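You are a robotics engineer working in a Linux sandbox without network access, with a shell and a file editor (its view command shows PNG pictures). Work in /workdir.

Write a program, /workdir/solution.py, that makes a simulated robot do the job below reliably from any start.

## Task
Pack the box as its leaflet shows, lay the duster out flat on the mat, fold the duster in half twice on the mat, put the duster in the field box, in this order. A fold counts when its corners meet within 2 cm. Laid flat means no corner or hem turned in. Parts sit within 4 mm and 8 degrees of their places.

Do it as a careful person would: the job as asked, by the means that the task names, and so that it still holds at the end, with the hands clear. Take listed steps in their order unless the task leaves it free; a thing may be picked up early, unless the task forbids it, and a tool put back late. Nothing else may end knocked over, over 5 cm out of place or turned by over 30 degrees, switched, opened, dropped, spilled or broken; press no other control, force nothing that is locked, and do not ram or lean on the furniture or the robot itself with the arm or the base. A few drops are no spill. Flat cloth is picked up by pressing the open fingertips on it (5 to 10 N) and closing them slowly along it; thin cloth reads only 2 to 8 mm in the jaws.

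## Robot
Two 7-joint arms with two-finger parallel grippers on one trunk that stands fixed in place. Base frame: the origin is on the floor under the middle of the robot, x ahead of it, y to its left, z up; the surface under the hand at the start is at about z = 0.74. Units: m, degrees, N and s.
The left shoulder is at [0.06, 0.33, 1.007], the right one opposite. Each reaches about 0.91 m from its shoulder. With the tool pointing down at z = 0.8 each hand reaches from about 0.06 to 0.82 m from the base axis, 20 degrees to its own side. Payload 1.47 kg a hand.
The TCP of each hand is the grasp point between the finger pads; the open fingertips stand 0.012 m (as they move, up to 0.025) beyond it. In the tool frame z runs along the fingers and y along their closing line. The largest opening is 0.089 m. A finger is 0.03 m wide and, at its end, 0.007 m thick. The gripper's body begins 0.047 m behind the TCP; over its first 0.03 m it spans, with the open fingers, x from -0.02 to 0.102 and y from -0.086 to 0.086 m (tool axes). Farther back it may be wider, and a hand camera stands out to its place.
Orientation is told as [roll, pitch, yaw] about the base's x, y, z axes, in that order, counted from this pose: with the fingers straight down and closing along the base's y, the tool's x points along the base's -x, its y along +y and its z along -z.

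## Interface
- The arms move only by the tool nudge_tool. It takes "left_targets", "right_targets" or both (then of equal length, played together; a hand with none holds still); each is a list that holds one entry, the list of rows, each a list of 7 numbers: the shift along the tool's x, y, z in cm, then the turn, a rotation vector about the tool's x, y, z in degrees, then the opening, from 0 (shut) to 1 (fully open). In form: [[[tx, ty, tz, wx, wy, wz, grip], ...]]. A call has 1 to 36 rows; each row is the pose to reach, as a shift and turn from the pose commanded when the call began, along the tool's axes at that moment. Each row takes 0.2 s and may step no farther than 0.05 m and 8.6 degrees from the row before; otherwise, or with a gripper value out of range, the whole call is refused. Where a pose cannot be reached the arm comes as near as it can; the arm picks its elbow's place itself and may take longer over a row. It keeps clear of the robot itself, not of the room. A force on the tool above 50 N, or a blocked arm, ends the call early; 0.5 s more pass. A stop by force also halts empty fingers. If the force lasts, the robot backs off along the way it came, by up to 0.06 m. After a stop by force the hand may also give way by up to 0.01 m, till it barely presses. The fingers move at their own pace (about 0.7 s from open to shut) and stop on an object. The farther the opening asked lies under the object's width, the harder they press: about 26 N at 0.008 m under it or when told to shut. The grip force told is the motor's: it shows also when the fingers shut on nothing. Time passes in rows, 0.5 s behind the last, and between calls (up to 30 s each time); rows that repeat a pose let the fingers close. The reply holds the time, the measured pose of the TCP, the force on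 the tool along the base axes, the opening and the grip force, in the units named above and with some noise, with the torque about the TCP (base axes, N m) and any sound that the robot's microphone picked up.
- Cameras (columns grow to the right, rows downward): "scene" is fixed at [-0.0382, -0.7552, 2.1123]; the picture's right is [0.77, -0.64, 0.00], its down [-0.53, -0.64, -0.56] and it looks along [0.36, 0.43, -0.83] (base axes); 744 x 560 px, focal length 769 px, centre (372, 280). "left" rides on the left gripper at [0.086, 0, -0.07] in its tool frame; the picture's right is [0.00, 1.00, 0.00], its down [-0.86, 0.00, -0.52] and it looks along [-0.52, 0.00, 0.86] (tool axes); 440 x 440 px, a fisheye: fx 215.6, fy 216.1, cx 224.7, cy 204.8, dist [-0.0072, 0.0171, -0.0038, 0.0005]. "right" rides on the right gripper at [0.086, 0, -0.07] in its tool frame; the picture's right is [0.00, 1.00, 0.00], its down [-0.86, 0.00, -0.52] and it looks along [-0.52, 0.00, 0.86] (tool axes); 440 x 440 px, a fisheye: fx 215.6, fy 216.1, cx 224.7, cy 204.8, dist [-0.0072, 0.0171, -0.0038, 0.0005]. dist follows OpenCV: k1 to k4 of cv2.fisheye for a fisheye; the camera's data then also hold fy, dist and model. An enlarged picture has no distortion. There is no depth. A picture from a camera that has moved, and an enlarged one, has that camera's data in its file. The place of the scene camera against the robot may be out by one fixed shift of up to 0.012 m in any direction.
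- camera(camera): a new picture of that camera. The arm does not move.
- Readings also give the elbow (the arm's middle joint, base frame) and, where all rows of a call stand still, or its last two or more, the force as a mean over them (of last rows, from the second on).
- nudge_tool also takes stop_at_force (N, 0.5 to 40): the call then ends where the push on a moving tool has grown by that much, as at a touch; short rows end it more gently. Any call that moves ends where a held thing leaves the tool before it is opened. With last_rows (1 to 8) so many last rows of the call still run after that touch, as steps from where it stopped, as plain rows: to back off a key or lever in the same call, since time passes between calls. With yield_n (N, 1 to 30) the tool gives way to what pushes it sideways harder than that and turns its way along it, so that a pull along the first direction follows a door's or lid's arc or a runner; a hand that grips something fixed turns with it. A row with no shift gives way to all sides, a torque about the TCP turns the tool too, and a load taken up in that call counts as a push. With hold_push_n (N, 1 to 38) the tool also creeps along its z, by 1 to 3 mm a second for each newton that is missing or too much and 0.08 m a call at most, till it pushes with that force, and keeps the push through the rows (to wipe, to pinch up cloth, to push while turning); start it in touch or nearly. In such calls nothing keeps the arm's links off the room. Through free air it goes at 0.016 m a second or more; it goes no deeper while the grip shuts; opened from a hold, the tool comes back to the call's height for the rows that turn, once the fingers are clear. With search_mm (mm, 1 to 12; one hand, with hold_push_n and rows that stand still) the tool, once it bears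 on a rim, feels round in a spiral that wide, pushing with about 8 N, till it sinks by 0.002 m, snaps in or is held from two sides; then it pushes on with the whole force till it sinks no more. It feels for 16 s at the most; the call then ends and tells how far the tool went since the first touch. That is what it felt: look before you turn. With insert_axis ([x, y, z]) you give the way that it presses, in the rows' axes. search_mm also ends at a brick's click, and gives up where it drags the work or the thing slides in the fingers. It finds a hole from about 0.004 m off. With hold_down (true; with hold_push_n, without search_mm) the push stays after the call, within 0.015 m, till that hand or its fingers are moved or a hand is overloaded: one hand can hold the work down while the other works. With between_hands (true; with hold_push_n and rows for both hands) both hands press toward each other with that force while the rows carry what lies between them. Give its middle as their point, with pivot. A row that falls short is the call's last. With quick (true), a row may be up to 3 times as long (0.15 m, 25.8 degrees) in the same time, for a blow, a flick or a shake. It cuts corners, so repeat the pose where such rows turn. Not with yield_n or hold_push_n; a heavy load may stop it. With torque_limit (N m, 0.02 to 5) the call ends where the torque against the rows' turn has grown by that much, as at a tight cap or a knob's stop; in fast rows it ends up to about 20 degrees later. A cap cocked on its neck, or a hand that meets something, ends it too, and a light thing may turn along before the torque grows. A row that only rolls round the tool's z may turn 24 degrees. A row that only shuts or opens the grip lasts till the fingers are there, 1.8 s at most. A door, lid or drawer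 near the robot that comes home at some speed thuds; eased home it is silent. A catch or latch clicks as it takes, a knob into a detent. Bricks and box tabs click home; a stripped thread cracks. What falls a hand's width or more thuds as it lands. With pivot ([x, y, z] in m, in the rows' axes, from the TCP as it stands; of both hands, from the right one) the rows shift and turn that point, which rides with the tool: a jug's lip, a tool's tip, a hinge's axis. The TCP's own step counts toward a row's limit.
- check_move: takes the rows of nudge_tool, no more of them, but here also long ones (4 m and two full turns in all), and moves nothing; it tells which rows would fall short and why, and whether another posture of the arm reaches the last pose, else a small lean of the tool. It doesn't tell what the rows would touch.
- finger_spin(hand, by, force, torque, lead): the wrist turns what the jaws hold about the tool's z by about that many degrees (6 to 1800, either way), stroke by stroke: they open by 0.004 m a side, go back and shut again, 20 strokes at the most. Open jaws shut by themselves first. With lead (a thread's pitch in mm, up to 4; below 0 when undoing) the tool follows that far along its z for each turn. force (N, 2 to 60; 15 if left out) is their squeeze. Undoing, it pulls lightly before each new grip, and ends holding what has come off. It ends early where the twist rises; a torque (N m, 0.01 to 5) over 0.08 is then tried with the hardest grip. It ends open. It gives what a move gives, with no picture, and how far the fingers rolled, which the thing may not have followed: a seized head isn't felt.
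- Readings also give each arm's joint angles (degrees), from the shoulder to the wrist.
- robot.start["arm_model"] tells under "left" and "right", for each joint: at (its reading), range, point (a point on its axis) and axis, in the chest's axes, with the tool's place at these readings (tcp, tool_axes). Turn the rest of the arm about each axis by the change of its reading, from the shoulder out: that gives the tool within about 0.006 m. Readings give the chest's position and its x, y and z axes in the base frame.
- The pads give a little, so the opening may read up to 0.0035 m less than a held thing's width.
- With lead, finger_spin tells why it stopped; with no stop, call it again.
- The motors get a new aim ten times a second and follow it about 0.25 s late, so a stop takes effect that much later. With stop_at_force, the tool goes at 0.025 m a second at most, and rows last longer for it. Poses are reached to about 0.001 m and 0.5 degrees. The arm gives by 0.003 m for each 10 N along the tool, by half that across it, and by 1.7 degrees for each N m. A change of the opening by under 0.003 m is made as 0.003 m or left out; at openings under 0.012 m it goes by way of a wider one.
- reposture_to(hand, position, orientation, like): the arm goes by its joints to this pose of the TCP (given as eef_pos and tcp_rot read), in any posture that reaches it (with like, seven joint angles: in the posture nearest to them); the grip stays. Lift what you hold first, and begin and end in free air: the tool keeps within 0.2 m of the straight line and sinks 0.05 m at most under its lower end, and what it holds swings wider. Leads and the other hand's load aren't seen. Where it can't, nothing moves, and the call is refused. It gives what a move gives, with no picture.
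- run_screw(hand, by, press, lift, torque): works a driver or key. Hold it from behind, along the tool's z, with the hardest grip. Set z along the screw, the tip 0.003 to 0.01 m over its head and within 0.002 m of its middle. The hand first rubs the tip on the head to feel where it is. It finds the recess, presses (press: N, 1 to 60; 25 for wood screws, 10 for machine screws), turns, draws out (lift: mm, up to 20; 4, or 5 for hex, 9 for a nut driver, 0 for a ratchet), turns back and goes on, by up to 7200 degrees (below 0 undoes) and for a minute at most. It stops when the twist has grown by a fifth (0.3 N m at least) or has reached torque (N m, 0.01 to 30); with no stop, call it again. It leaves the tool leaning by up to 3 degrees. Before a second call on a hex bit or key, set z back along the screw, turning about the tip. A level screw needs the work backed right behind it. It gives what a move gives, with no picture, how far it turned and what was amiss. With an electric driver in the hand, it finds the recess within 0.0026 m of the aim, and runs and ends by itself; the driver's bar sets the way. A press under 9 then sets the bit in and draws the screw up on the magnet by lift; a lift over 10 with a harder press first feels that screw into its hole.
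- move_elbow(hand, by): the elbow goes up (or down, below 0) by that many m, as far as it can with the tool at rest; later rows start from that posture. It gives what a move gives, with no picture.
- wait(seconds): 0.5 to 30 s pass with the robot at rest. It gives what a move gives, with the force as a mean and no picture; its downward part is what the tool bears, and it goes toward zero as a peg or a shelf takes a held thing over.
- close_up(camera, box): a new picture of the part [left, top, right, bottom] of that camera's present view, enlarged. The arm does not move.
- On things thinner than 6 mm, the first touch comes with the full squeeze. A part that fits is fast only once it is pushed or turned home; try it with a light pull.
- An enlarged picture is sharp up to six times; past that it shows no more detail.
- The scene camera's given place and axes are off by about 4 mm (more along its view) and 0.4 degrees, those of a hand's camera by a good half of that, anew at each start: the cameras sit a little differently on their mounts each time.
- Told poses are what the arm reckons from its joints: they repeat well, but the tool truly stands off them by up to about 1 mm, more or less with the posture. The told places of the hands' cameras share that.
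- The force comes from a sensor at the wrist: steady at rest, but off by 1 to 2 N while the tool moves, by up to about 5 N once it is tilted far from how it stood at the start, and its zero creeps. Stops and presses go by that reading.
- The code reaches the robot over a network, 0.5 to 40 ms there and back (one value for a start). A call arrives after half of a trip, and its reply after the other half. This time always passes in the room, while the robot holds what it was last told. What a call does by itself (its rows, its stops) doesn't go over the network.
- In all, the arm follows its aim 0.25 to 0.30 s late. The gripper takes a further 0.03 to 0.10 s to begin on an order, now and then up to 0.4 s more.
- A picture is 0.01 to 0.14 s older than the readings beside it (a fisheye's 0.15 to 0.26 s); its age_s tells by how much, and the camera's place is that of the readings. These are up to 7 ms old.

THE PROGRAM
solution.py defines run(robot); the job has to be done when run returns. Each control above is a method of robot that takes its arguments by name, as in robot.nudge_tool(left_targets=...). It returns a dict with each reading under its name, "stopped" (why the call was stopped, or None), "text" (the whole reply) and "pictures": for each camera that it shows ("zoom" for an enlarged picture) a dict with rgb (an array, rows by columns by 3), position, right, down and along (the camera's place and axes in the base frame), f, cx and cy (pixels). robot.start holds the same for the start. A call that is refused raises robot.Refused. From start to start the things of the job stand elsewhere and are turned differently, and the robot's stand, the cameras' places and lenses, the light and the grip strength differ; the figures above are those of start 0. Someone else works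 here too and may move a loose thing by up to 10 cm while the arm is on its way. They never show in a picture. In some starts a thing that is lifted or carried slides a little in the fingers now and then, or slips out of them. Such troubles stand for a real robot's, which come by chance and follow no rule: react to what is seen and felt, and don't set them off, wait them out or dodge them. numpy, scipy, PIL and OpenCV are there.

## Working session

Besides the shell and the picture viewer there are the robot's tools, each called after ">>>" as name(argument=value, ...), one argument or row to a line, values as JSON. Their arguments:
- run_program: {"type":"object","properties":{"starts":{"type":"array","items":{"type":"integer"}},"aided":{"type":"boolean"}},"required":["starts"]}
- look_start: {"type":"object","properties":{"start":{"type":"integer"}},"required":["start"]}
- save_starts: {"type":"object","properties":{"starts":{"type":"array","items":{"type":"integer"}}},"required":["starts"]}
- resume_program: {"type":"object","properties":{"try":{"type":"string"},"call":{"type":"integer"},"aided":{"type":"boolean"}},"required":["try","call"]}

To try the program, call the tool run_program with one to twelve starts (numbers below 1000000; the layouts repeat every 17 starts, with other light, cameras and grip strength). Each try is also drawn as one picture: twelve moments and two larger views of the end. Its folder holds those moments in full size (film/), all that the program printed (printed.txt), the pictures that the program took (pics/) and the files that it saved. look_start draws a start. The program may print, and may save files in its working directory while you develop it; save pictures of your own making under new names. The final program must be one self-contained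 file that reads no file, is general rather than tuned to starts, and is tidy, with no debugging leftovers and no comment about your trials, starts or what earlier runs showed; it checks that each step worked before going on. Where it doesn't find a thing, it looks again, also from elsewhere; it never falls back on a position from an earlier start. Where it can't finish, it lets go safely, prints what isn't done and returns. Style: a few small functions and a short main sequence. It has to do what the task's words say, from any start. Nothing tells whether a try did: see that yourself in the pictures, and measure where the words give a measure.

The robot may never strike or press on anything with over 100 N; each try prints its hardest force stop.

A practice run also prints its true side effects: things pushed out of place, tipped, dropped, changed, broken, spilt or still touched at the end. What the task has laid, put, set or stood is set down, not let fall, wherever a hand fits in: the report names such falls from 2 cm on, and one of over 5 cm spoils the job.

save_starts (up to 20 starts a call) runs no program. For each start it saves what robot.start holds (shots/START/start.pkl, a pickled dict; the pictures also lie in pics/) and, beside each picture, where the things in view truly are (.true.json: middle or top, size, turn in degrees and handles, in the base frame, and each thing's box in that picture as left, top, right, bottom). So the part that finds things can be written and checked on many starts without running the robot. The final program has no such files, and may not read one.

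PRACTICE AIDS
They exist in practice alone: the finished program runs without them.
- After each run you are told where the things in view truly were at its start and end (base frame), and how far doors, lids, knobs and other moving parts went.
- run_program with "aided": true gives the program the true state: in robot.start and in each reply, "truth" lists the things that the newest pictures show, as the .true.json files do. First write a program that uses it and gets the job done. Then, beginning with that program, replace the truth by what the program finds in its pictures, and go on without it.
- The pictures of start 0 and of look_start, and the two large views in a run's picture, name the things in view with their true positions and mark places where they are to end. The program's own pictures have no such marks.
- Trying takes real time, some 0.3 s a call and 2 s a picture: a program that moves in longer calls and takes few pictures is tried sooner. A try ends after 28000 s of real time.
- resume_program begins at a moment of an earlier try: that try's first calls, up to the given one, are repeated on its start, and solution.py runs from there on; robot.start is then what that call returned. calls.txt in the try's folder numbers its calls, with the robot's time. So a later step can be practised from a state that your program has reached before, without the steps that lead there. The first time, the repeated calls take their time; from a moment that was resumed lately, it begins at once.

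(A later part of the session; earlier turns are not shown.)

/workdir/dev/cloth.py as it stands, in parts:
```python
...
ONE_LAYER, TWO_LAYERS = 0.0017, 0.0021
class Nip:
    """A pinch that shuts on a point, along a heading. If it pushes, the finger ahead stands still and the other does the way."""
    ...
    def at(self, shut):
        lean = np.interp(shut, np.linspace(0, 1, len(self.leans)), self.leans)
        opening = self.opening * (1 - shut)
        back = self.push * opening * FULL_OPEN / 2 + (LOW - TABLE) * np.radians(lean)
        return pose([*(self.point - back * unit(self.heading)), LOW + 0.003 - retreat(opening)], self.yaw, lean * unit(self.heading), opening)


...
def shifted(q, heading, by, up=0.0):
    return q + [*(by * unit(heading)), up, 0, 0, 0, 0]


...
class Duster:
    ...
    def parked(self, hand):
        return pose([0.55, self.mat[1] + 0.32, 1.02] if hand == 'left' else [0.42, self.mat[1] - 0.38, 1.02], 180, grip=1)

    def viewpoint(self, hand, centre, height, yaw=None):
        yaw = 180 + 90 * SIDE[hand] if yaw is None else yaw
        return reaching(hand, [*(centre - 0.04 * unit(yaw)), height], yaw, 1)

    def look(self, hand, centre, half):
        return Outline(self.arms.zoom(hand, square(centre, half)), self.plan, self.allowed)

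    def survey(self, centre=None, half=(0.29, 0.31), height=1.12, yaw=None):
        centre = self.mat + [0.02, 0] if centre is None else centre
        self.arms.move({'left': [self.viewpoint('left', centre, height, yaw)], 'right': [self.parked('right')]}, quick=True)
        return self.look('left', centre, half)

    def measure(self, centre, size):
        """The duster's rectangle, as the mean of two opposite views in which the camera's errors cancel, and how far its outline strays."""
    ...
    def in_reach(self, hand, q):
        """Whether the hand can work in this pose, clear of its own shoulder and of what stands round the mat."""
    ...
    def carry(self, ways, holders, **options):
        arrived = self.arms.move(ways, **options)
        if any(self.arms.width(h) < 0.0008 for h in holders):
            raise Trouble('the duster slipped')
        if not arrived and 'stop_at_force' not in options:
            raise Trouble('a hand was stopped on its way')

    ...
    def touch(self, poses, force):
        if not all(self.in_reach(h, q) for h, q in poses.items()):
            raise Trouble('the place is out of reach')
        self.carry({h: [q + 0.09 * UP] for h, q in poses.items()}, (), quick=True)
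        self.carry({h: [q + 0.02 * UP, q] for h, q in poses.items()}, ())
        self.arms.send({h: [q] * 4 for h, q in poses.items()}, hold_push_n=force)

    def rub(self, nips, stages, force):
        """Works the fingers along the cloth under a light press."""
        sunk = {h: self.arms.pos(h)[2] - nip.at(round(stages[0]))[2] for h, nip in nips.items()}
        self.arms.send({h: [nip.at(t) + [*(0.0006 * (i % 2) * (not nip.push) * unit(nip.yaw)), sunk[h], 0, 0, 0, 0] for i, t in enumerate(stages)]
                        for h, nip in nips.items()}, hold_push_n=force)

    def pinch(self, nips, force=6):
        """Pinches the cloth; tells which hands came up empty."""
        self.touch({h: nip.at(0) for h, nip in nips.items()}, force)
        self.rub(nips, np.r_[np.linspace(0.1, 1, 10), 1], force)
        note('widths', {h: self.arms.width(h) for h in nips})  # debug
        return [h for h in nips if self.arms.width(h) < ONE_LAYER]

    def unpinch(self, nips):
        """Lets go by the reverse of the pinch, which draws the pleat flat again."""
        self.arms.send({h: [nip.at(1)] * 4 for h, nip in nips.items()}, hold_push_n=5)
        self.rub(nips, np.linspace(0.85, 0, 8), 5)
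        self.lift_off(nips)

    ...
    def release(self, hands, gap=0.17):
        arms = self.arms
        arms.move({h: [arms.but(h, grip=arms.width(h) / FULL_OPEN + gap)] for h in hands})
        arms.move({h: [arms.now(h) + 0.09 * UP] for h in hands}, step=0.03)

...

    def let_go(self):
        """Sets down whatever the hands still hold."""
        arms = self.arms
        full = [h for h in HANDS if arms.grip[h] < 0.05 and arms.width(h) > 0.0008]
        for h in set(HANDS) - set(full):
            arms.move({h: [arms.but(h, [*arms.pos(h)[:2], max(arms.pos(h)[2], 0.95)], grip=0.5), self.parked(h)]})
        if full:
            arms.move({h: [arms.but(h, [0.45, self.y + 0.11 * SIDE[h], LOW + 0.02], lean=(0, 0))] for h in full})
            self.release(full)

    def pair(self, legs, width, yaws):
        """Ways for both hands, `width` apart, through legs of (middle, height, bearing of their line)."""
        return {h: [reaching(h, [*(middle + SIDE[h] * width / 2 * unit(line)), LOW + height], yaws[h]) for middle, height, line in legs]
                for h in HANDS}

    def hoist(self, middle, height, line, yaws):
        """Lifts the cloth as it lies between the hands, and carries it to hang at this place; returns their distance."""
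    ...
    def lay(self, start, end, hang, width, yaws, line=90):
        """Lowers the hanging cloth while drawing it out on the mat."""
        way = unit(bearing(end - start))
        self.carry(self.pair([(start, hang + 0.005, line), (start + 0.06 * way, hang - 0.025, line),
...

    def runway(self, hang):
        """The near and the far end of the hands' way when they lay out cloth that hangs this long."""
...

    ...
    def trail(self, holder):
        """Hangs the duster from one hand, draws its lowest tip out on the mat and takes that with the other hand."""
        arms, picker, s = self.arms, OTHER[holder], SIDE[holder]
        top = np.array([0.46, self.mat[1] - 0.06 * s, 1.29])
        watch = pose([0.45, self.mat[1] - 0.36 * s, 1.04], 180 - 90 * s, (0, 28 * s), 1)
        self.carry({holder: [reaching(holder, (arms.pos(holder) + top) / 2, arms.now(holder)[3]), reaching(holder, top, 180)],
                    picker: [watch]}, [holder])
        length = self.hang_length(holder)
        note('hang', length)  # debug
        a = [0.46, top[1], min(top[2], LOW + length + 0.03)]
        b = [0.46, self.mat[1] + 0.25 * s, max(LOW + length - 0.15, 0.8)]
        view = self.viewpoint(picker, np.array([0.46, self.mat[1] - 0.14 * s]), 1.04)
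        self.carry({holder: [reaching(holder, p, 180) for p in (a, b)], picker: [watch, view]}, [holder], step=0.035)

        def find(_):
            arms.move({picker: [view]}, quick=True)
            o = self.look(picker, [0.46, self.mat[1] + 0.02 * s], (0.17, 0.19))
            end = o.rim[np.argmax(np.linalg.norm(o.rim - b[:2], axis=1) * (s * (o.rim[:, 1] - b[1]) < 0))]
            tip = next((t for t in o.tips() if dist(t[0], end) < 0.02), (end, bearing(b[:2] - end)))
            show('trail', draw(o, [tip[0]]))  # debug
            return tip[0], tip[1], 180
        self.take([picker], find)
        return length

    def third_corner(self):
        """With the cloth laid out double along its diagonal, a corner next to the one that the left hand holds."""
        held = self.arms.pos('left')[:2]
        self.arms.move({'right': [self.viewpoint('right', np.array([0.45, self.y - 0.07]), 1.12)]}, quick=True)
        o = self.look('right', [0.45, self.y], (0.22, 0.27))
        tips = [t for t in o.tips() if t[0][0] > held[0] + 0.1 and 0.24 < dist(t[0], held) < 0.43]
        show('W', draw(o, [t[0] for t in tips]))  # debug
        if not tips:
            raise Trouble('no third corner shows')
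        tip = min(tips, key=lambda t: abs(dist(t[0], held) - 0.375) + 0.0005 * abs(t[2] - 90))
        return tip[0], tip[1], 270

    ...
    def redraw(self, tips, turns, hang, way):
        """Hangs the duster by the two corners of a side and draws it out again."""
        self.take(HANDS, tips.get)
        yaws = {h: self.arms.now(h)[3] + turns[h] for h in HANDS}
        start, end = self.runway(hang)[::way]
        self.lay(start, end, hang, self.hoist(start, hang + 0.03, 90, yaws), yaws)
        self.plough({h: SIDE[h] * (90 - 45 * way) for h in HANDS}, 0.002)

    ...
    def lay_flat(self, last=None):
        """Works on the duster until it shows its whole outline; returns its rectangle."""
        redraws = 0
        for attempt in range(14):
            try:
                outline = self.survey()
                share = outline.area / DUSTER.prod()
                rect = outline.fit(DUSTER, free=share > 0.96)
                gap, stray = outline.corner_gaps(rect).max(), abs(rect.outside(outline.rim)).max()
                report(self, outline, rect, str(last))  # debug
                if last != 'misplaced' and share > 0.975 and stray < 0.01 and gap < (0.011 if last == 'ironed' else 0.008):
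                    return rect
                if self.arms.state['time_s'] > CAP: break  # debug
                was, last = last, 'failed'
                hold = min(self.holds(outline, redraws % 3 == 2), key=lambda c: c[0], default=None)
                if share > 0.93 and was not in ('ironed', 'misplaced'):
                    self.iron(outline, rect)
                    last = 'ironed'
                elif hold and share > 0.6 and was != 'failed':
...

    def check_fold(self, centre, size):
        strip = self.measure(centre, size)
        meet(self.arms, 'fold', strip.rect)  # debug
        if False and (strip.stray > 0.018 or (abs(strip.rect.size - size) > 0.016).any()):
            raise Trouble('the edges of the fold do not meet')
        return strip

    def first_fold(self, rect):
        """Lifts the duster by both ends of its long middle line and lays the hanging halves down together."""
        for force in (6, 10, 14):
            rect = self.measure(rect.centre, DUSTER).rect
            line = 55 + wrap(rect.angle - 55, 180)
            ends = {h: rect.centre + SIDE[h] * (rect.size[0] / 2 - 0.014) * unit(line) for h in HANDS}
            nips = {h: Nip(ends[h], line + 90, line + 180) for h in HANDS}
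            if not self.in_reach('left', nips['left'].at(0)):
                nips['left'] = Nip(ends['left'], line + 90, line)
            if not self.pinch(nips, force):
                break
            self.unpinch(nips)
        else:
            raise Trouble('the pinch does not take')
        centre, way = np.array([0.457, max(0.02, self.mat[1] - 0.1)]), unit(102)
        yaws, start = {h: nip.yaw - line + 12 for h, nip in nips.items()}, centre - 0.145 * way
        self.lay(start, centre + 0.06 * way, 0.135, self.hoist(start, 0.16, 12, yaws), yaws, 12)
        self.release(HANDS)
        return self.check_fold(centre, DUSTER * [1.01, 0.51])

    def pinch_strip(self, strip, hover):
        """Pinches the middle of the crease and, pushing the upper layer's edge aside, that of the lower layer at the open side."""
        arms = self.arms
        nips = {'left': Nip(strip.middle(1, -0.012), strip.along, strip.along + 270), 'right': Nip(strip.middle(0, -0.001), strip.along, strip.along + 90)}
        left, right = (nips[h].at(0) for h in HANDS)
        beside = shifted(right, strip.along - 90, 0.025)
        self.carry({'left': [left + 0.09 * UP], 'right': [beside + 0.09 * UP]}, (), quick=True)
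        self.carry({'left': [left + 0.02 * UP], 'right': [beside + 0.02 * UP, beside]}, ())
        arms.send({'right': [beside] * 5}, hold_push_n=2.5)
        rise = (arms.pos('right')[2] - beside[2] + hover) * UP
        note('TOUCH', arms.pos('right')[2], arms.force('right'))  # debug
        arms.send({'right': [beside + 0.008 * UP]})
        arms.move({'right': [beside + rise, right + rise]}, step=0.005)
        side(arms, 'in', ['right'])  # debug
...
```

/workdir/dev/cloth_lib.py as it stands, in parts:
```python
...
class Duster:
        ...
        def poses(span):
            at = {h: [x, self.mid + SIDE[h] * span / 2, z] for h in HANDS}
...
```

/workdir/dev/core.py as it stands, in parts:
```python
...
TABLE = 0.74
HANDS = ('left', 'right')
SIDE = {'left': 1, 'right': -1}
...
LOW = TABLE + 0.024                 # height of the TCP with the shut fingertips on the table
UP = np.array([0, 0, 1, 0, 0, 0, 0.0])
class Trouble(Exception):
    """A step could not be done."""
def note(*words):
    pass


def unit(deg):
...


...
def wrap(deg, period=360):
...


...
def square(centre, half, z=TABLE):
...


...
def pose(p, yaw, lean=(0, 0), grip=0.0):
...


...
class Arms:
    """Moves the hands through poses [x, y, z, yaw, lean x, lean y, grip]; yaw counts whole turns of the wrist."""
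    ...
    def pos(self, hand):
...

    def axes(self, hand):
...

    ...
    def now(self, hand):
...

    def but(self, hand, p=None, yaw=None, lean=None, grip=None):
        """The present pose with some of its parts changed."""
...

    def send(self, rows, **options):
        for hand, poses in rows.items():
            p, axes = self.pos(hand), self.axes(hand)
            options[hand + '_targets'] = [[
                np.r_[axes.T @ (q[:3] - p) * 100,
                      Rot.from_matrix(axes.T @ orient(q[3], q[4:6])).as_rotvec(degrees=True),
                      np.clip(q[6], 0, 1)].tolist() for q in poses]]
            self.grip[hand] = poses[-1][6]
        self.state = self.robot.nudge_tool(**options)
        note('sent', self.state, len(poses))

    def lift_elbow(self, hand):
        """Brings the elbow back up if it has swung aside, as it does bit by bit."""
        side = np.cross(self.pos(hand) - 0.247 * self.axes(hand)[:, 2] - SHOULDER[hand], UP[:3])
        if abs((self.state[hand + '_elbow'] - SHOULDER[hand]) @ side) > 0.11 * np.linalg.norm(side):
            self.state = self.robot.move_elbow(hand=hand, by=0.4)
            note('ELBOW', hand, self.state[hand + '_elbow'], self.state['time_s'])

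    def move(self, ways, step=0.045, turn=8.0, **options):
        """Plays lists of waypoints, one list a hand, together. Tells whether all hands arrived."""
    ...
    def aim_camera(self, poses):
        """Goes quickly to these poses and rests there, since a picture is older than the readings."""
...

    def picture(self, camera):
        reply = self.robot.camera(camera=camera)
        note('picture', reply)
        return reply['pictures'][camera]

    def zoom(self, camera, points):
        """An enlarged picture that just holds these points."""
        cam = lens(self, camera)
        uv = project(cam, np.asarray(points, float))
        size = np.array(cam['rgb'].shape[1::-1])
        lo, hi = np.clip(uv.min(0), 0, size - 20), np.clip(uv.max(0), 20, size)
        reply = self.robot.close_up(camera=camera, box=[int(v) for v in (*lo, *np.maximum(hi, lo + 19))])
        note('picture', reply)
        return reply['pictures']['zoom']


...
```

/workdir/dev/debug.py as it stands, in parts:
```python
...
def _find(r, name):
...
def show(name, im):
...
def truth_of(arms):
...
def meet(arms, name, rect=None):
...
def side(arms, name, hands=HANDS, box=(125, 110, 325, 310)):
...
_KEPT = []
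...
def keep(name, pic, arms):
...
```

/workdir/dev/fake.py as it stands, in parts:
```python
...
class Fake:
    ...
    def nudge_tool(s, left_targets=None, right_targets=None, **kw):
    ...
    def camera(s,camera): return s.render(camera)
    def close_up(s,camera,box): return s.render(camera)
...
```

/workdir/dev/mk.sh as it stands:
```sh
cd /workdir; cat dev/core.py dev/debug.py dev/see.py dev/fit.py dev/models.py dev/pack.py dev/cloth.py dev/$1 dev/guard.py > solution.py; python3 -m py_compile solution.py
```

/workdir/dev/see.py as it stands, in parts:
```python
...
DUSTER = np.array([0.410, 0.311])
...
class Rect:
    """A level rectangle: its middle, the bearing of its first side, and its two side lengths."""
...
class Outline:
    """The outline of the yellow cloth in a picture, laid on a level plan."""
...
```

```bash
cd /workdir && grep -h "^PARAMS" runs/0{49,50,51,52,53}_start4/solution.py; awk '/^CAP = /{p=1} /^_run = run/{p=0} p' runs/050_start4/solution.py | sed -n '20,44p' | cut -c1-200; python3 - <<'EOF'
import ast,numpy as np,re
a=np.radians(20.2); A=np.array([[np.cos(a),np.sin(a)],[-np.sin(a),np.cos(a)]])
for r in ('049','050','051','054'):
    print(r)
    for l in open(f'/workdir/runs/{r}_start4/log.txt'):
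        if l.startswith('SIDE') and '[[' in l:
            C=np.array(ast.literal_eval(l[l.index('[['):]))
            U=np.c_[(C[:,:2]-[0.4405,0.072])@A.T,C[:,2]-0.74]*1000
            print('  ',l.split()[1].ljust(22),re.findall(r'0\.\d+',l)[:2] if 0 else '',U.round().astype(int).tolist())
EOF
```

```text
PARAMS = (0.008, 0.003, 0.014, 0.5, 7)
PARAMS = (0.008, 0.003, 0.014, 0.5, 7)
PARAMS = (0.008, 0.003, 0.014, 0.5, 7, 0.011)
PARAMS = (0.018, 0.003, 0.014, 0.5, 6, 0.010, 0.003)
PARAMS = (0.032, 0.02, 0.015, 0.006, 0.011, 0.5, 6, 0.004, 0.003)
    d.rub(nips, np.r_[np.linspace(0.1, 1, 10), 1], force)
    side(arms, 'pinched')
    def go(legs, name, hands=HANDS, **k):
        d.carry({'left': [s.aim(u - t, s.width - inset, z, 270) for t, z in legs], 'right': [s.aim(u - t, lap - 0.015, z, 90) for t, z in legs]}, HANDS, **k)
        side(arms, name, hands, box=(90, 60, 360, 330))
    go([(0, 0.09), (0, 0.22)], 'hang', ['right'], step=0.025)
    for dz, dv, lean, rlean in ((0, 0.006, 0, 0), (0.015, 0.006, 0, 0), (0.03, 0.004, 0, 0), (0.0, 0.006, -15, 0), (0, 0.006, -15, -20), (0, 0.012, 0, 0)):
        d.carry({'left': [s.aim(u, s.width - inset, 0.22, 270, lean)], 'right': [s.aim(u, lap - 0.015 - dv, 0.22 + dz, 90, rlean)]}, (), step=0.008)
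        side(arms, f'{dz}_{dv}_{lean}_{rlean}', ['right'], box=(90, 90, 360, 360))
        note('TOUCH', arms.force('left'), arms.force('right'))
    show('scene', arms.zoom('scene', [[*s.at(u + a, b), z] for a in (-0.1, 0.1) for b in (-0.03, 0.18) for z in (0.74, 1.0)])['rgb'])


def run(robot):
    resumed(robot)
    arms = Arms(robot)
    d = Duster(arms, [0.482, 0.024])
    fold2(d, Rect(0.4405, 0.072, 20.2, 0.416, 0.157), *PARAMS)


049
   out                     [[212, -75, 2], [208, -77, 5], [-207, -78, 5], [-200, -73, 1]]
   in                      [[211, -76, 3], [205, -80, 7], [-205, -79, 6], [-199, -74, 1]]
   pressed                 [[211, -76, 3], [205, -80, 7], [-205, -78, 6], [-199, -73, 1]]
   pinched                 [[195, -74, 3], [189, -77, 7], [-188, -75, 6], [-183, -70, 1]]
   half                    [[154, -76, 3], [148, -78, 6], [-152, -81, 7], [-149, -76, 1]]
   hang                    [[145, -74, 6], [169, -83, 24], [116, -89, 26], [143, -70, 10]]
   drag                    [[116, -80, 4], [112, -83, 21], [102, -87, 1], [111, -72, 3]]
   down                    [[56, -79, 3], [45, -83, 9], [28, -92, 1], [50, -73, 1]]
   off                     [[57, -79, 3], [44, -83, 9], [28, -92, 1], [50, -74, 1]]
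050
   out                     [[212, -75, 2], [208, -77, 5], [-207, -78, 5], [-200, -73, 1]]
   in                      [[211, -76, 3], [205, -80, 7], [-205, -79, 6], [-199, -74, 1]]
   pressed                 [[211, -76, 3], [205, -80, 7], [-205, -78, 6], [-199, -73, 1]]
   pinched                 [[195, -74, 2], [189, -77, 5], [-187, -78, 6], [-181, -73, 1]]
   hang                    [[-15, -75, 23], [35, -84, 40], [-46, -81, 44], [-11, -61, 23]]
   0_0.006_0_0             [[-5, -81, 25], [24, -80, 34], [-19, -68, 32], [-1, -62, 26]]
   0.015_0.006_0_0         [[-14, -99, 45], [26, -100, 50], [-22, -86, 48], [-7, -82, 44]]
   0.03_0.004_0_0          [[-17, -110, 63], [22, -117, 69], [-18, -101, 64], [-6, -95, 60]]
   0.0_0.006_-15_0         [[-17, -83, 28], [27, -78, 31], [-22, -67, 31], [-8, -62, 27]]
   0_0.006_-15_-20         [[-17, -83, 27], [24, -78, 30], [-22, -67, 31], [-7, -62, 26]]
   0_0.012_0_0             [[-16, -86, 26], [25, -73, 29], [-21, -62, 30], [-8, -64, 26]]
051
   out                     [[212, -75, 2], [208, -77, 5], [-207, -78, 5], [-200, -73, 1]]
   in                      [[211, -76, 3], [205, -80, 7], [-205, -79, 6], [-199, -74, 1]]
   pressed                 [[211, -76, 3], [205, -80, 7], [-205, -78, 6], [-199, -73, 1]]
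   pinched                 [[195, -74, 2], [189, -77, 5], [-187, -78, 6], [-181, -73, 1]]
   half                    [[157, -88, 3], [148, -91, 6], [-154, -81, 7], [-153, -77, 1]]
   hang                    [[132, -90, 7], [160, -83, 12], [115, -80, 11], [133, -71, 7]]
   drag                    [[131, -91, 1], [129, -84, 4], [115, -77, 1], [122, -68, 1]]
   down                    [[58, -85, 1], [54, -77, 4], [49, -72, 1], [55, -63, 1]]
   off                     [[58, -85, 1], [54, -77, 4], [49, -72, 1], [55, -63, 1]]
054
   in                      [[212, -75, 3], [205, -79, 7], [-205, -79, 6], [-200, -73, 1]]
   pinched                 [[195, -74, 4], [189, -77, 7], [-188, -77, 6], [-184, -72, 1]]
   hang                    [[127, -84, 1], [152, -70, 7], [103, -67, 5], [123, -74, 5]]
   down                    [[55, -80, 9], [57, -66, 9], [44, -65, 1], [48, -70, 4]]
```

```bash
cd /workdir && cp dev/cloth.py dev/cloth_064.py && cp dev/core.py dev/core_064.py && python3 - <<'EOF'
s=open('dev/cloth.py').read()
def rep(a,b,n=1):
    global s
    assert s.count(a)>=1,(a,s.count(a))
    s=s.replace(a,b)
rep("self.arms.move({'left': [self.viewpoint('left', centre, height, yaw)], 'right': [self.parked('right')]}, quick=True)",
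    "self.arms.aim_camera({'left': self.viewpoint('left', centre, height, yaw), 'right': self.parked('right')})")
rep("arms.move({picker: [view]}, quick=True)\n            o =","arms.aim_camera({picker: view})\n            o =")
rep("self.arms.move({'right': [self.viewpoint('right', np.array([0.45, self.y - 0.07]), 1.12)]}, quick=True)","self.arms.aim_camera({'right': self.viewpoint('right', np.array([0.45, self.y - 0.07]), 1.12)})")
rep("""        self.carry({h: [q + 0.09 * UP] for h, q in poses.items()}, (), quick=True)
        self.carry({h: [q + 0.02 * UP, q]""","""        self.carry({h: [q + 0.09 * UP] for h, q in poses.items()}, (), quick=True)
        for hand in poses:
            self.arms.lift_elbow(hand)
        self.carry({h: [q + 0.02 * UP, q]""")
a=s.index("    def let_go(self):"); b=s.index("    def pair(self")
s=s[:a]+'''    def let_go(self):
        """Sets down on the mat whatever the hands still hold, and parks the others."""
        arms = self.arms
        full = [h for h in HANDS if arms.grip[h] < 0.05 and arms.width(h) > 0.0008]
        for h in HANDS:
            arms.lift_elbow(h)
            if h not in full:
                arms.move({h: [arms.but(h, [max(arms.pos(h)[0], 0.3), arms.pos(h)[1], max(arms.pos(h)[2], 0.95)], grip=0.5), self.parked(h)]})
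        if full:
            middle = np.mean([arms.pos(h) for h in full], 0)
            above = {h: arms.now(h) + max(0, 0.95 - middle[2]) * UP for h in full}
            over = {h: q + [0.46 - middle[0], self.y - middle[1], 0, 0, 0, 0, 0] for h, q in above.items()}
            arms.move({h: [above[h], q, pose([*q[:2], LOW + 0.02], q[3])] for h, q in over.items()})
            self.release(full)

'''+s[b:]
rep("b = [0.46, self.mat[1] + 0.25 * s, max(LOW + length - 0.15, 0.8)]","b = [0.46, self.mat[1] + (0.25 if s > 0 else -0.23), max(LOW + length - 0.15, 0.8)]")
rep("start, end = self.runway(hang)[::way]","start, end = np.array(self.runway(hang)[::way]) + [0.02 * (way < 0), 0]")
rep("""                if last != 'misplaced' and share > 0.975 and stray < 0.01 and gap < (0.011 if last == 'ironed' else 0.008):""",
"""                allowed = (0.011 if last == 'ironed' else 0.008) + 0.005 * (attempt > 5 and share > 1)
                if last != 'misplaced' and share > 0.975 and stray < allowed + 0.002 and gap < allowed:""")
a=s.index("    def check_fold(self")
s=s[:a]+'''    def check_fold(self, centre, size):
        strip = self.measure(centre, size)
        meet(self.arms, 'fold', strip.rect)  # debug
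        if strip.stray > 0.025 or (abs(strip.rect.size - size) > 0.025).any():
            raise Trouble('the edges of the fold do not meet')
        return strip

    def first_fold(self, rect):
        """Lifts the duster by both ends of its long middle line and lays the hanging halves down together."""
        for force in (6, 10, 14):
            flat = self.measure(rect.centre, DUSTER)
            rect = flat.rect
            line = 55 + wrap(rect.angle - 55, 180)
            ends = {h: rect.centre + SIDE[h] * (rect.size[0] / 2 - 0.014) * unit(line) for h in HANDS}
            nips = {h: Nip(ends[h], line + 90, line + 180) for h in HANDS}
            if not self.in_reach('left', nips['left'].at(0)):
                nips['left'] = Nip(ends['left'], line + 90, line)
            trace(self.arms, 'flat', line, ends)  # debug
            if not self.pinch(nips, force):
                break
            self.unpinch(nips)
        else:
            raise Trouble('the pinch does not take')
        trace(self.arms, 'pinch1', line, ends)  # debug
        centre, way = np.array([0.457, max(0.02, self.mat[1] - 0.1)]), unit(102)
        yaws, start = {h: nip.yaw - line + 12 for h, nip in nips.items()}, centre - 0.145 * way
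        width = self.hoist(start, 0.16, 12, yaws)
        trace(self.arms, 'hang1', 12)  # debug
        self.lay(start, centre + 0.06 * way, 0.135, width, yaws, 12)
        self.release(HANDS)
        return self.check_fold(centre, DUSTER * [1.01, 0.51])

    def pinch_strip(self, strip, hover, force):
        """Pinches the middle of the crease and, pushing the upper layer's edge aside, that of the lower layer at the open side."""
        arms = self.arms
        nips = {'left': Nip(strip.middle(1, -0.012), strip.along, strip.along + 270), 'right': Nip(strip.middle(0, 0.015 - LAP), strip.along, strip.along + 90)}
        trace(arms, 'strip', strip.along, {h: nip.point for h, nip in nips.items()})  # debug
        left, right = (nips[h].at(0) for h in HANDS)
        beside = shifted(right, strip.along - 90, 0.025)
        self.carry({'left': [left + 0.09 * UP], 'right': [beside + 0.09 * UP]}, (), quick=True)
        self.carry({'left': [left + 0.02 * UP], 'right': [beside + 0.02 * UP, beside]}, ())
        arms.send({'right': [beside] * 5}, hold_push_n=2.5)
        rise = (arms.pos('right')[2] - beside[2] + hover) * UP
        note('TOUCH', arms.pos('right')[2], arms.force('right'))  # debug
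        arms.send({'right': [beside + 0.008 * UP]})
        arms.move({'right': [beside + rise, right + rise]}, step=0.005)
        side(arms, 'in', ['right'])  # debug
        arms.move({'left': [left]})
        arms.send({'left': [left] * 4, 'right': [arms.now('right')] * 4}, hold_push_n=force)
        self.rub(nips, np.r_[np.linspace(0.1, 1, 10), 1], force)
        side(arms, 'pinched')  # debug
        trace(arms, 'pinch2', strip.along, {h: nip.point for h, nip in nips.items()})  # debug
        note('widths', {h: self.arms.width(h) for h in nips})  # debug
        return nips

    def second_fold(self, strip):
        """Lifts the strip by its middle and lays the hanging halves down together."""
        for hover, force in ((0.003, 7), (0.004, 10), (0.003, 10)):
            nips = self.pinch_strip(strip, hover, force)
            if all(self.arms.width(h) > ONE_LAYER for h in HANDS):
                break
            self.unpinch(nips)
            strip = self.check_fold(strip.rect.centre, DUSTER * [1.01, 0.51])
        else:
            raise Trouble('the pinch does not take')
        spots = {'left': nips['left'].point, 'right': nips['right'].point - PULL * unit(strip.along + 90)}
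        way = lambda legs: {h: [pose([*(spots[h] + u * unit(strip.along)), LOW + z], nips[h].yaw) for u, z in legs] for h in HANDS}
        self.carry(way([(0, 0.09), (0, 0.2), (0.12, 0.2)]), HANDS, step=0.028)
        side(self.arms, 'hang', box=(90, 60, 360, 330))  # debug
        trace(self.arms, 'hang2', strip.along)  # debug
        self.carry(way([(0.12, 0.185), (0.045, 0.14), (-0.015, 0.09), (-0.105, 0.025), (-0.14, 0.008)]), HANDS, step=0.025)
        self.release(HANDS)
        return self.check_fold(strip.rect.centre - 0.04 * unit(strip.along), DUSTER * 0.51)

    def stow(self, packet, bay):
        """Lifts the folded duster by its crease, with one finger on the mat behind it, and draws it into the box."""
        arms, rect = self.arms, packet.rect
        study(self, packet)  # debug
        arms.move({'left': [self.parked('left')]}, quick=True)
        nip = Nip(rect.at(-1, 0) + 0.03 * rect.axes[0], packet.along, 90, 0.5, True, (6, 8, 12, 20))
        if self.pinch({'right': nip}, 8):
            raise Trouble('the pinch does not take')
        top = rect.centre + 0.05 * rect.axes[0]
        self.carry({'right': [pose([*p, LOW + z], nip.yaw) for p, z in ((nip.point + 0.01 * rect.axes[0], 0.06), (top, 0.21), (top, 0.25))]}, ['right'], step=0.028)
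        note('widths', arms.width('right'))  # debug
        legs = (0.25, 0.22, 0), (0.12, 0.21, 0), (0.03, 0.175, 0), (-0.03, 0.12, 5), (-0.088, 0.02, 10)
        self.carry({'right': [pose([bay[0], bay[1] + y, LOW + z], 180, (lean, 0)) for y, z, lean in legs]}, ['right'], step=0.025)
        self.release(['right'])
        for yaw in (90, 270):  # debug
            arms.aim_camera({'right': self.viewpoint('right', np.array(bay[:2]) + [0.03, 0], 1.0, yaw)})  # debug
            keep('box', arms.zoom('right', square(bay, (0.13, 0.15))), arms)  # debug
        show('end', _KEPT[-2]['pic']['rgb'])  # debug
'''
rep("""        return Outline(self.arms.zoom(hand, square(centre, half)), self.plan, self.allowed)""","""        pic = self.arms.zoom(hand, square(centre, half))
        if max(half) < 0.26 and half[0] == half[1]: keep('measure', pic, self.arms)  # debug
        return Outline(pic, self.plan, self.allowed)""")
open('dev/cloth.py','w').write(s)

s=open('dev/core.py').read()
rep("""        self.state = self.robot.nudge_tool(**options)
""","""        self.state = self.call('nudge_tool', **options)
""")
rep("self.state = self.robot.move_elbow(hand=hand, by=0.4)","self.state = self.call('move_elbow', hand=hand, by=0.4)")
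rep("reply = self.robot.camera(camera=camera)","reply = self.call('camera', camera=camera)")
rep("reply = self.robot.close_up(camera=camera, box=","reply = self.call('close_up', camera=camera, box=")
rep("""    def send(self, rows""","""    def call(self, control, **arguments):
        try:
            return getattr(self.robot, control)(**arguments)
        except self.robot.Refused as refusal:
            raise Trouble(f'the robot refused a call ({refusal})') from refusal

    def send(self, rows""")
open('dev/core.py','w').write(s)
EOF
cat >> dev/debug.py <<'EOF'
def trace(arms, name, along, points=None):
    T = truth_of(arms)
    if T:
        points = points or {h: arms.pos(h)[:2] for h in HANDS}
        C = np.array(T[0]['own_corners']); A = np.array([unit(along), unit(along + 90)]); o = (points['left'] + points['right']) / 2
        note('TRACE', name, round(along, 1), (np.c_[(C[:, :2] - o) @ A.T, C[:, 2] - TABLE] * 1000).round().astype(int).tolist(), 'hands', [((points[h] - o) @ A.T * 1000).round(1).tolist() for h in HANDS])
def study(d, packet):
    corner = packet.rect.at(1, -1)
    for yaw in (90, 140):
        d.arms.aim_camera({'right': pose([*(corner - 0.0 * unit(yaw + 180)), 0.85], yaw, grip=1), 'left': d.parked('left')})
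        keep('corner', d.arms.zoom('right', square(corner, (0.045, 0.045))), d.arms)
        show('corner', _KEPT[-1]['pic']['rgb'])
EOF
cat > dev/main_cloth.py <<'EOF'


CAP, LAP, PULL = 330, 0.014, 0.007
def run(robot):
    arms = Arms(robot)
    mat = np.array(_find(robot.start, 'mat')[0]['top'][:2])
    d = Duster(arms, mat)
    last = None
    while True:
        try:
            d.stow(d.second_fold(d.first_fold(d.lay_flat(last))), [0.3435, mat[1] - 0.445])
            meet(arms, 'stowed')
            return
        except Trouble as trouble:
            note('TROUBLE', trouble)
            if arms.state['time_s'] > CAP or arms.pos('right')[1] < mat[1] - 0.39: return
            d.let_go()
            last = 'misplaced' if 'reach' in str(trouble) else None
EOF
sh dev/mk.sh main_cloth.py; sed -n 1,60p dev/fake.py
```

```text
"""Kinematic stand-in: catches syntax/logic errors and step limits before a slow run."""
import sys, pickle, json, os, numpy as np
from scipy.spatial.transform import Rotation as Rot
R0=np.diag([-1.,1,-1])
class Refused(Exception): pass
class Fake:
    Refused=Refused
    def __init__(s, n=15):
        s.start=pickle.load(open(f'/workdir/shots/{n}/start.pkl','rb'))
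        s.start['truth']=json.load(open(f'/workdir/shots/{n}/pics/000_scene.true.json'))['things']
        s.st=dict(s.start); s.t=0; s.calls=0
    def nudge_tool(s, left_targets=None, right_targets=None, **kw):
        st=dict(s.st); k=3 if kw.get('quick') else 1; n=0
        assert not (left_targets and right_targets) or len(left_targets[0])==len(right_targets[0])
        for h,t in (('left',left_targets),('right',right_targets)):
            if t is None: continue
            rows=np.array(t[0]); assert 1<=len(rows)<=36, len(rows); n=len(rows)
            p0=np.array(st[h+'_eef_pos']); A=Rot.from_euler('xyz',st[h+'_tcp_rot'],degrees=True).as_matrix()@R0
            pp,RR=p0,A; q=list(st[h+'_joint angles']); sg=1 if h=='left' else -1
            sh=np.array([0.06,0.33*sg,1.007])
            for r in rows:
                p=p0+A@r[:3]/100; R=A@Rot.from_rotvec(r[3:6],degrees=True).as_matrix()
                rv=Rot.from_matrix(RR.T@R).as_rotvec(degrees=True)
                assert np.linalg.norm(p-pp)<=0.05*k and np.linalg.norm(rv)<=8.6*k, (np.linalg.norm(p-pp),rv)
                az=lambda p: np.degrees(np.arctan2(p[1]-sh[1],p[0]-sh[0]))
                q[6]+=sg*(-rv[2]-(az(p)-az(pp)))
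                z=R[:,2]; w=p-0.247*z-sh; span=np.hypot(w@z,np.linalg.norm(w-(w@z)*z)-0.076)
                if span>0.642: print('REACH',h,p.round(3),round(span,3))
                if abs(q[6])>176: print('Q7',h,p.round(3),round(q[6]))
                assert 0<=r[6]<=1
                pp,RR=p,R
            st[h+'_eef_pos']=pp.round(4).tolist(); st[h+'_tcp_rot']=Rot.from_matrix(RR@R0).as_euler('xyz',degrees=True).round(1).tolist()
            st[h+'_gripper_width']=max(0.003,rows[-1,6]*0.0887); st[h+'_joint angles']=q
        s.t+=0.2*n+0.5; st['time_s']=round(s.t,1); s.st=st; s.calls+=1
        return st
    def render(s, cam, **kw):
        sys.path.insert(0,'/workdir/dev')
        st=dict(s.st); A=Rot.from_euler('xyz',st[cam+'_tcp_rot'],degrees=True).as_matrix()@R0 if cam!='scene' else None
        pic=dict(position=np.array([0.47,0.05,1.5]),right=np.array([0,-1.,0]),down=np.array([-1.,0,0]),along=np.array([0,0,-1.]),f=500,cx=220,cy=220)
        import cv2
        im=np.full((440,440,3),100,np.uint8); cv2.fillPoly(im,[np.array([[90,120],[350,120],[350,320],[90,320]])],(160,130,40)); pic['rgb']=im
        return {'truth':[dict(name='duster',own_corners=[[.67,-.01,.74],[.67,-.01,.74],[.27,-.01,.74],[.27,-.01,.74]],lies_open=1,top_z=.75)],'pictures':{cam:pic,'zoom':pic},'text':'','stopped':None}
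    def camera(s,camera): return s.render(camera)
    def close_up(s,camera,box): return s.render(camera)
    def wait(s,seconds): return s.st
if __name__=='__main__':
    os.makedirs('/workdir/tmp/fake',exist_ok=True); os.chdir('/workdir/tmp/fake')
    g={}; exec(compile(open('/workdir/solution.py').read(),'solution.py','exec'),g)
    f=Fake(int(sys.argv[1]) if len(sys.argv)>1 else 15); g['run'](f); print('sim',f.t,'calls',f.calls)
```

```bash
cd /workdir && cat > dev/main_t.py <<'EOF'


CAP, LAP, PULL = 330, 0.014, 0.007
def run(robot):
    arms = Arms(robot)
    arms.state['text']=''
    d = Duster(arms, [0.482, 0.024])
    Duster.check_fold = lambda self, c, s: (lambda st: (setattr(st, 'rect', Rect(*c, 12, *s)), setattr(st, 'along', 12), setattr(st, 'middle', lambda side, beyond: st.rect.centre + (2*side-1)*(0.078+beyond)*unit(102)), st)[-1])(self.measure(c, s))
    d.stow(d.second_fold(d.first_fold(d.lay_flat())), [0.3435, 0.024 - 0.445])
    d.let_go()
    arms.grip['right']=0; d.let_go()
EOF
sh dev/mk.sh main_t.py; python3 dev/fake.py 4; tail -5 tmp/fake/log.txt | cut -c1-200; sh dev/mk.sh main_cloth.py
```

```text
EXC Trouble: the duster does not lie flat
sim 302.90000000000015 calls 157
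                                      ~~~~~~~~~~^^
  File "solution.py", line 1656, in lay_flat
    raise Trouble('the duster does not lie flat')
Trouble: the duster does not lie flat
```

```bash
cd /workdir && sed -i 's/d.lay_flat()/Rect(0.5,0.03,90,0.41,0.311)/' dev/main_t.py && sh dev/mk.sh main_t.py; python3 dev/fake.py 4; tail -5 tmp/fake/log.txt | cut -c1-200; sh dev/mk.sh main_cloth.py
```

```text
sim 92.10000000000002 calls 51
  [1s sim 85.7] 13 rows l [0.55, 0.344, 1.02] [0.0, 0.0, 180.0] F [0.0, 0.0, 0.0] w 0.0887 e [0.13, 0.3, 1.29] q7 0 | r [0.42, -0.356, 1.02] [0.0, 0.0, 180.0] F [0.0, 0.0, 0.0] w 0.0887 e [0.09, -0.32
  [1s sim 86.6] 2 rows l [0.55, 0.344, 1.02] [0.0, 0.0, 180.0] F [0.0, 0.0, 0.0] w 0.0887 e [0.13, 0.3, 1.29] q7 0 | r [0.42, -0.356, 1.02] [0.0, 0.0, 180.0] F [0.0, 0.0, 0.0] w 0.0887 e [0.09, -0.32,
  [1s sim 90.3] 16 rows l [0.55, 0.344, 1.02] [0.0, 0.0, 180.0] F [0.0, 0.0, 0.0] w 0.0887 e [0.13, 0.3, 1.29] q7 0 | r [0.46, 0.03, 0.784] [0.0, 0.0, 180.0] F [0.0, 0.0, 0.0] w 0.003 e [0.09, -0.32, 
  [1s sim 91.0] 1 rows l [0.55, 0.344, 1.02] [0.0, 0.0, 180.0] F [0.0, 0.0, 0.0] w 0.0887 e [0.13, 0.3, 1.29] q7 0 | r [0.46, 0.03, 0.784] [0.0, 0.0, 180.0] F [0.0, 0.0, 0.0] w 0.018079 e [0.09, -0.32
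  [1s sim 92.1] 3 rows l [0.55, 0.344, 1.02] [0.0, 0.0, 180.0] F [0.0, 0.0, 0.0] w 0.0887 e [0.13, 0.3, 1.29] q7 0 | r [0.46, 0.03, 0.874] [0.0, 0.0, 180.0] F [0.0, 0.0, 0.0] w 0.018079 e [0.09, -0.32
```

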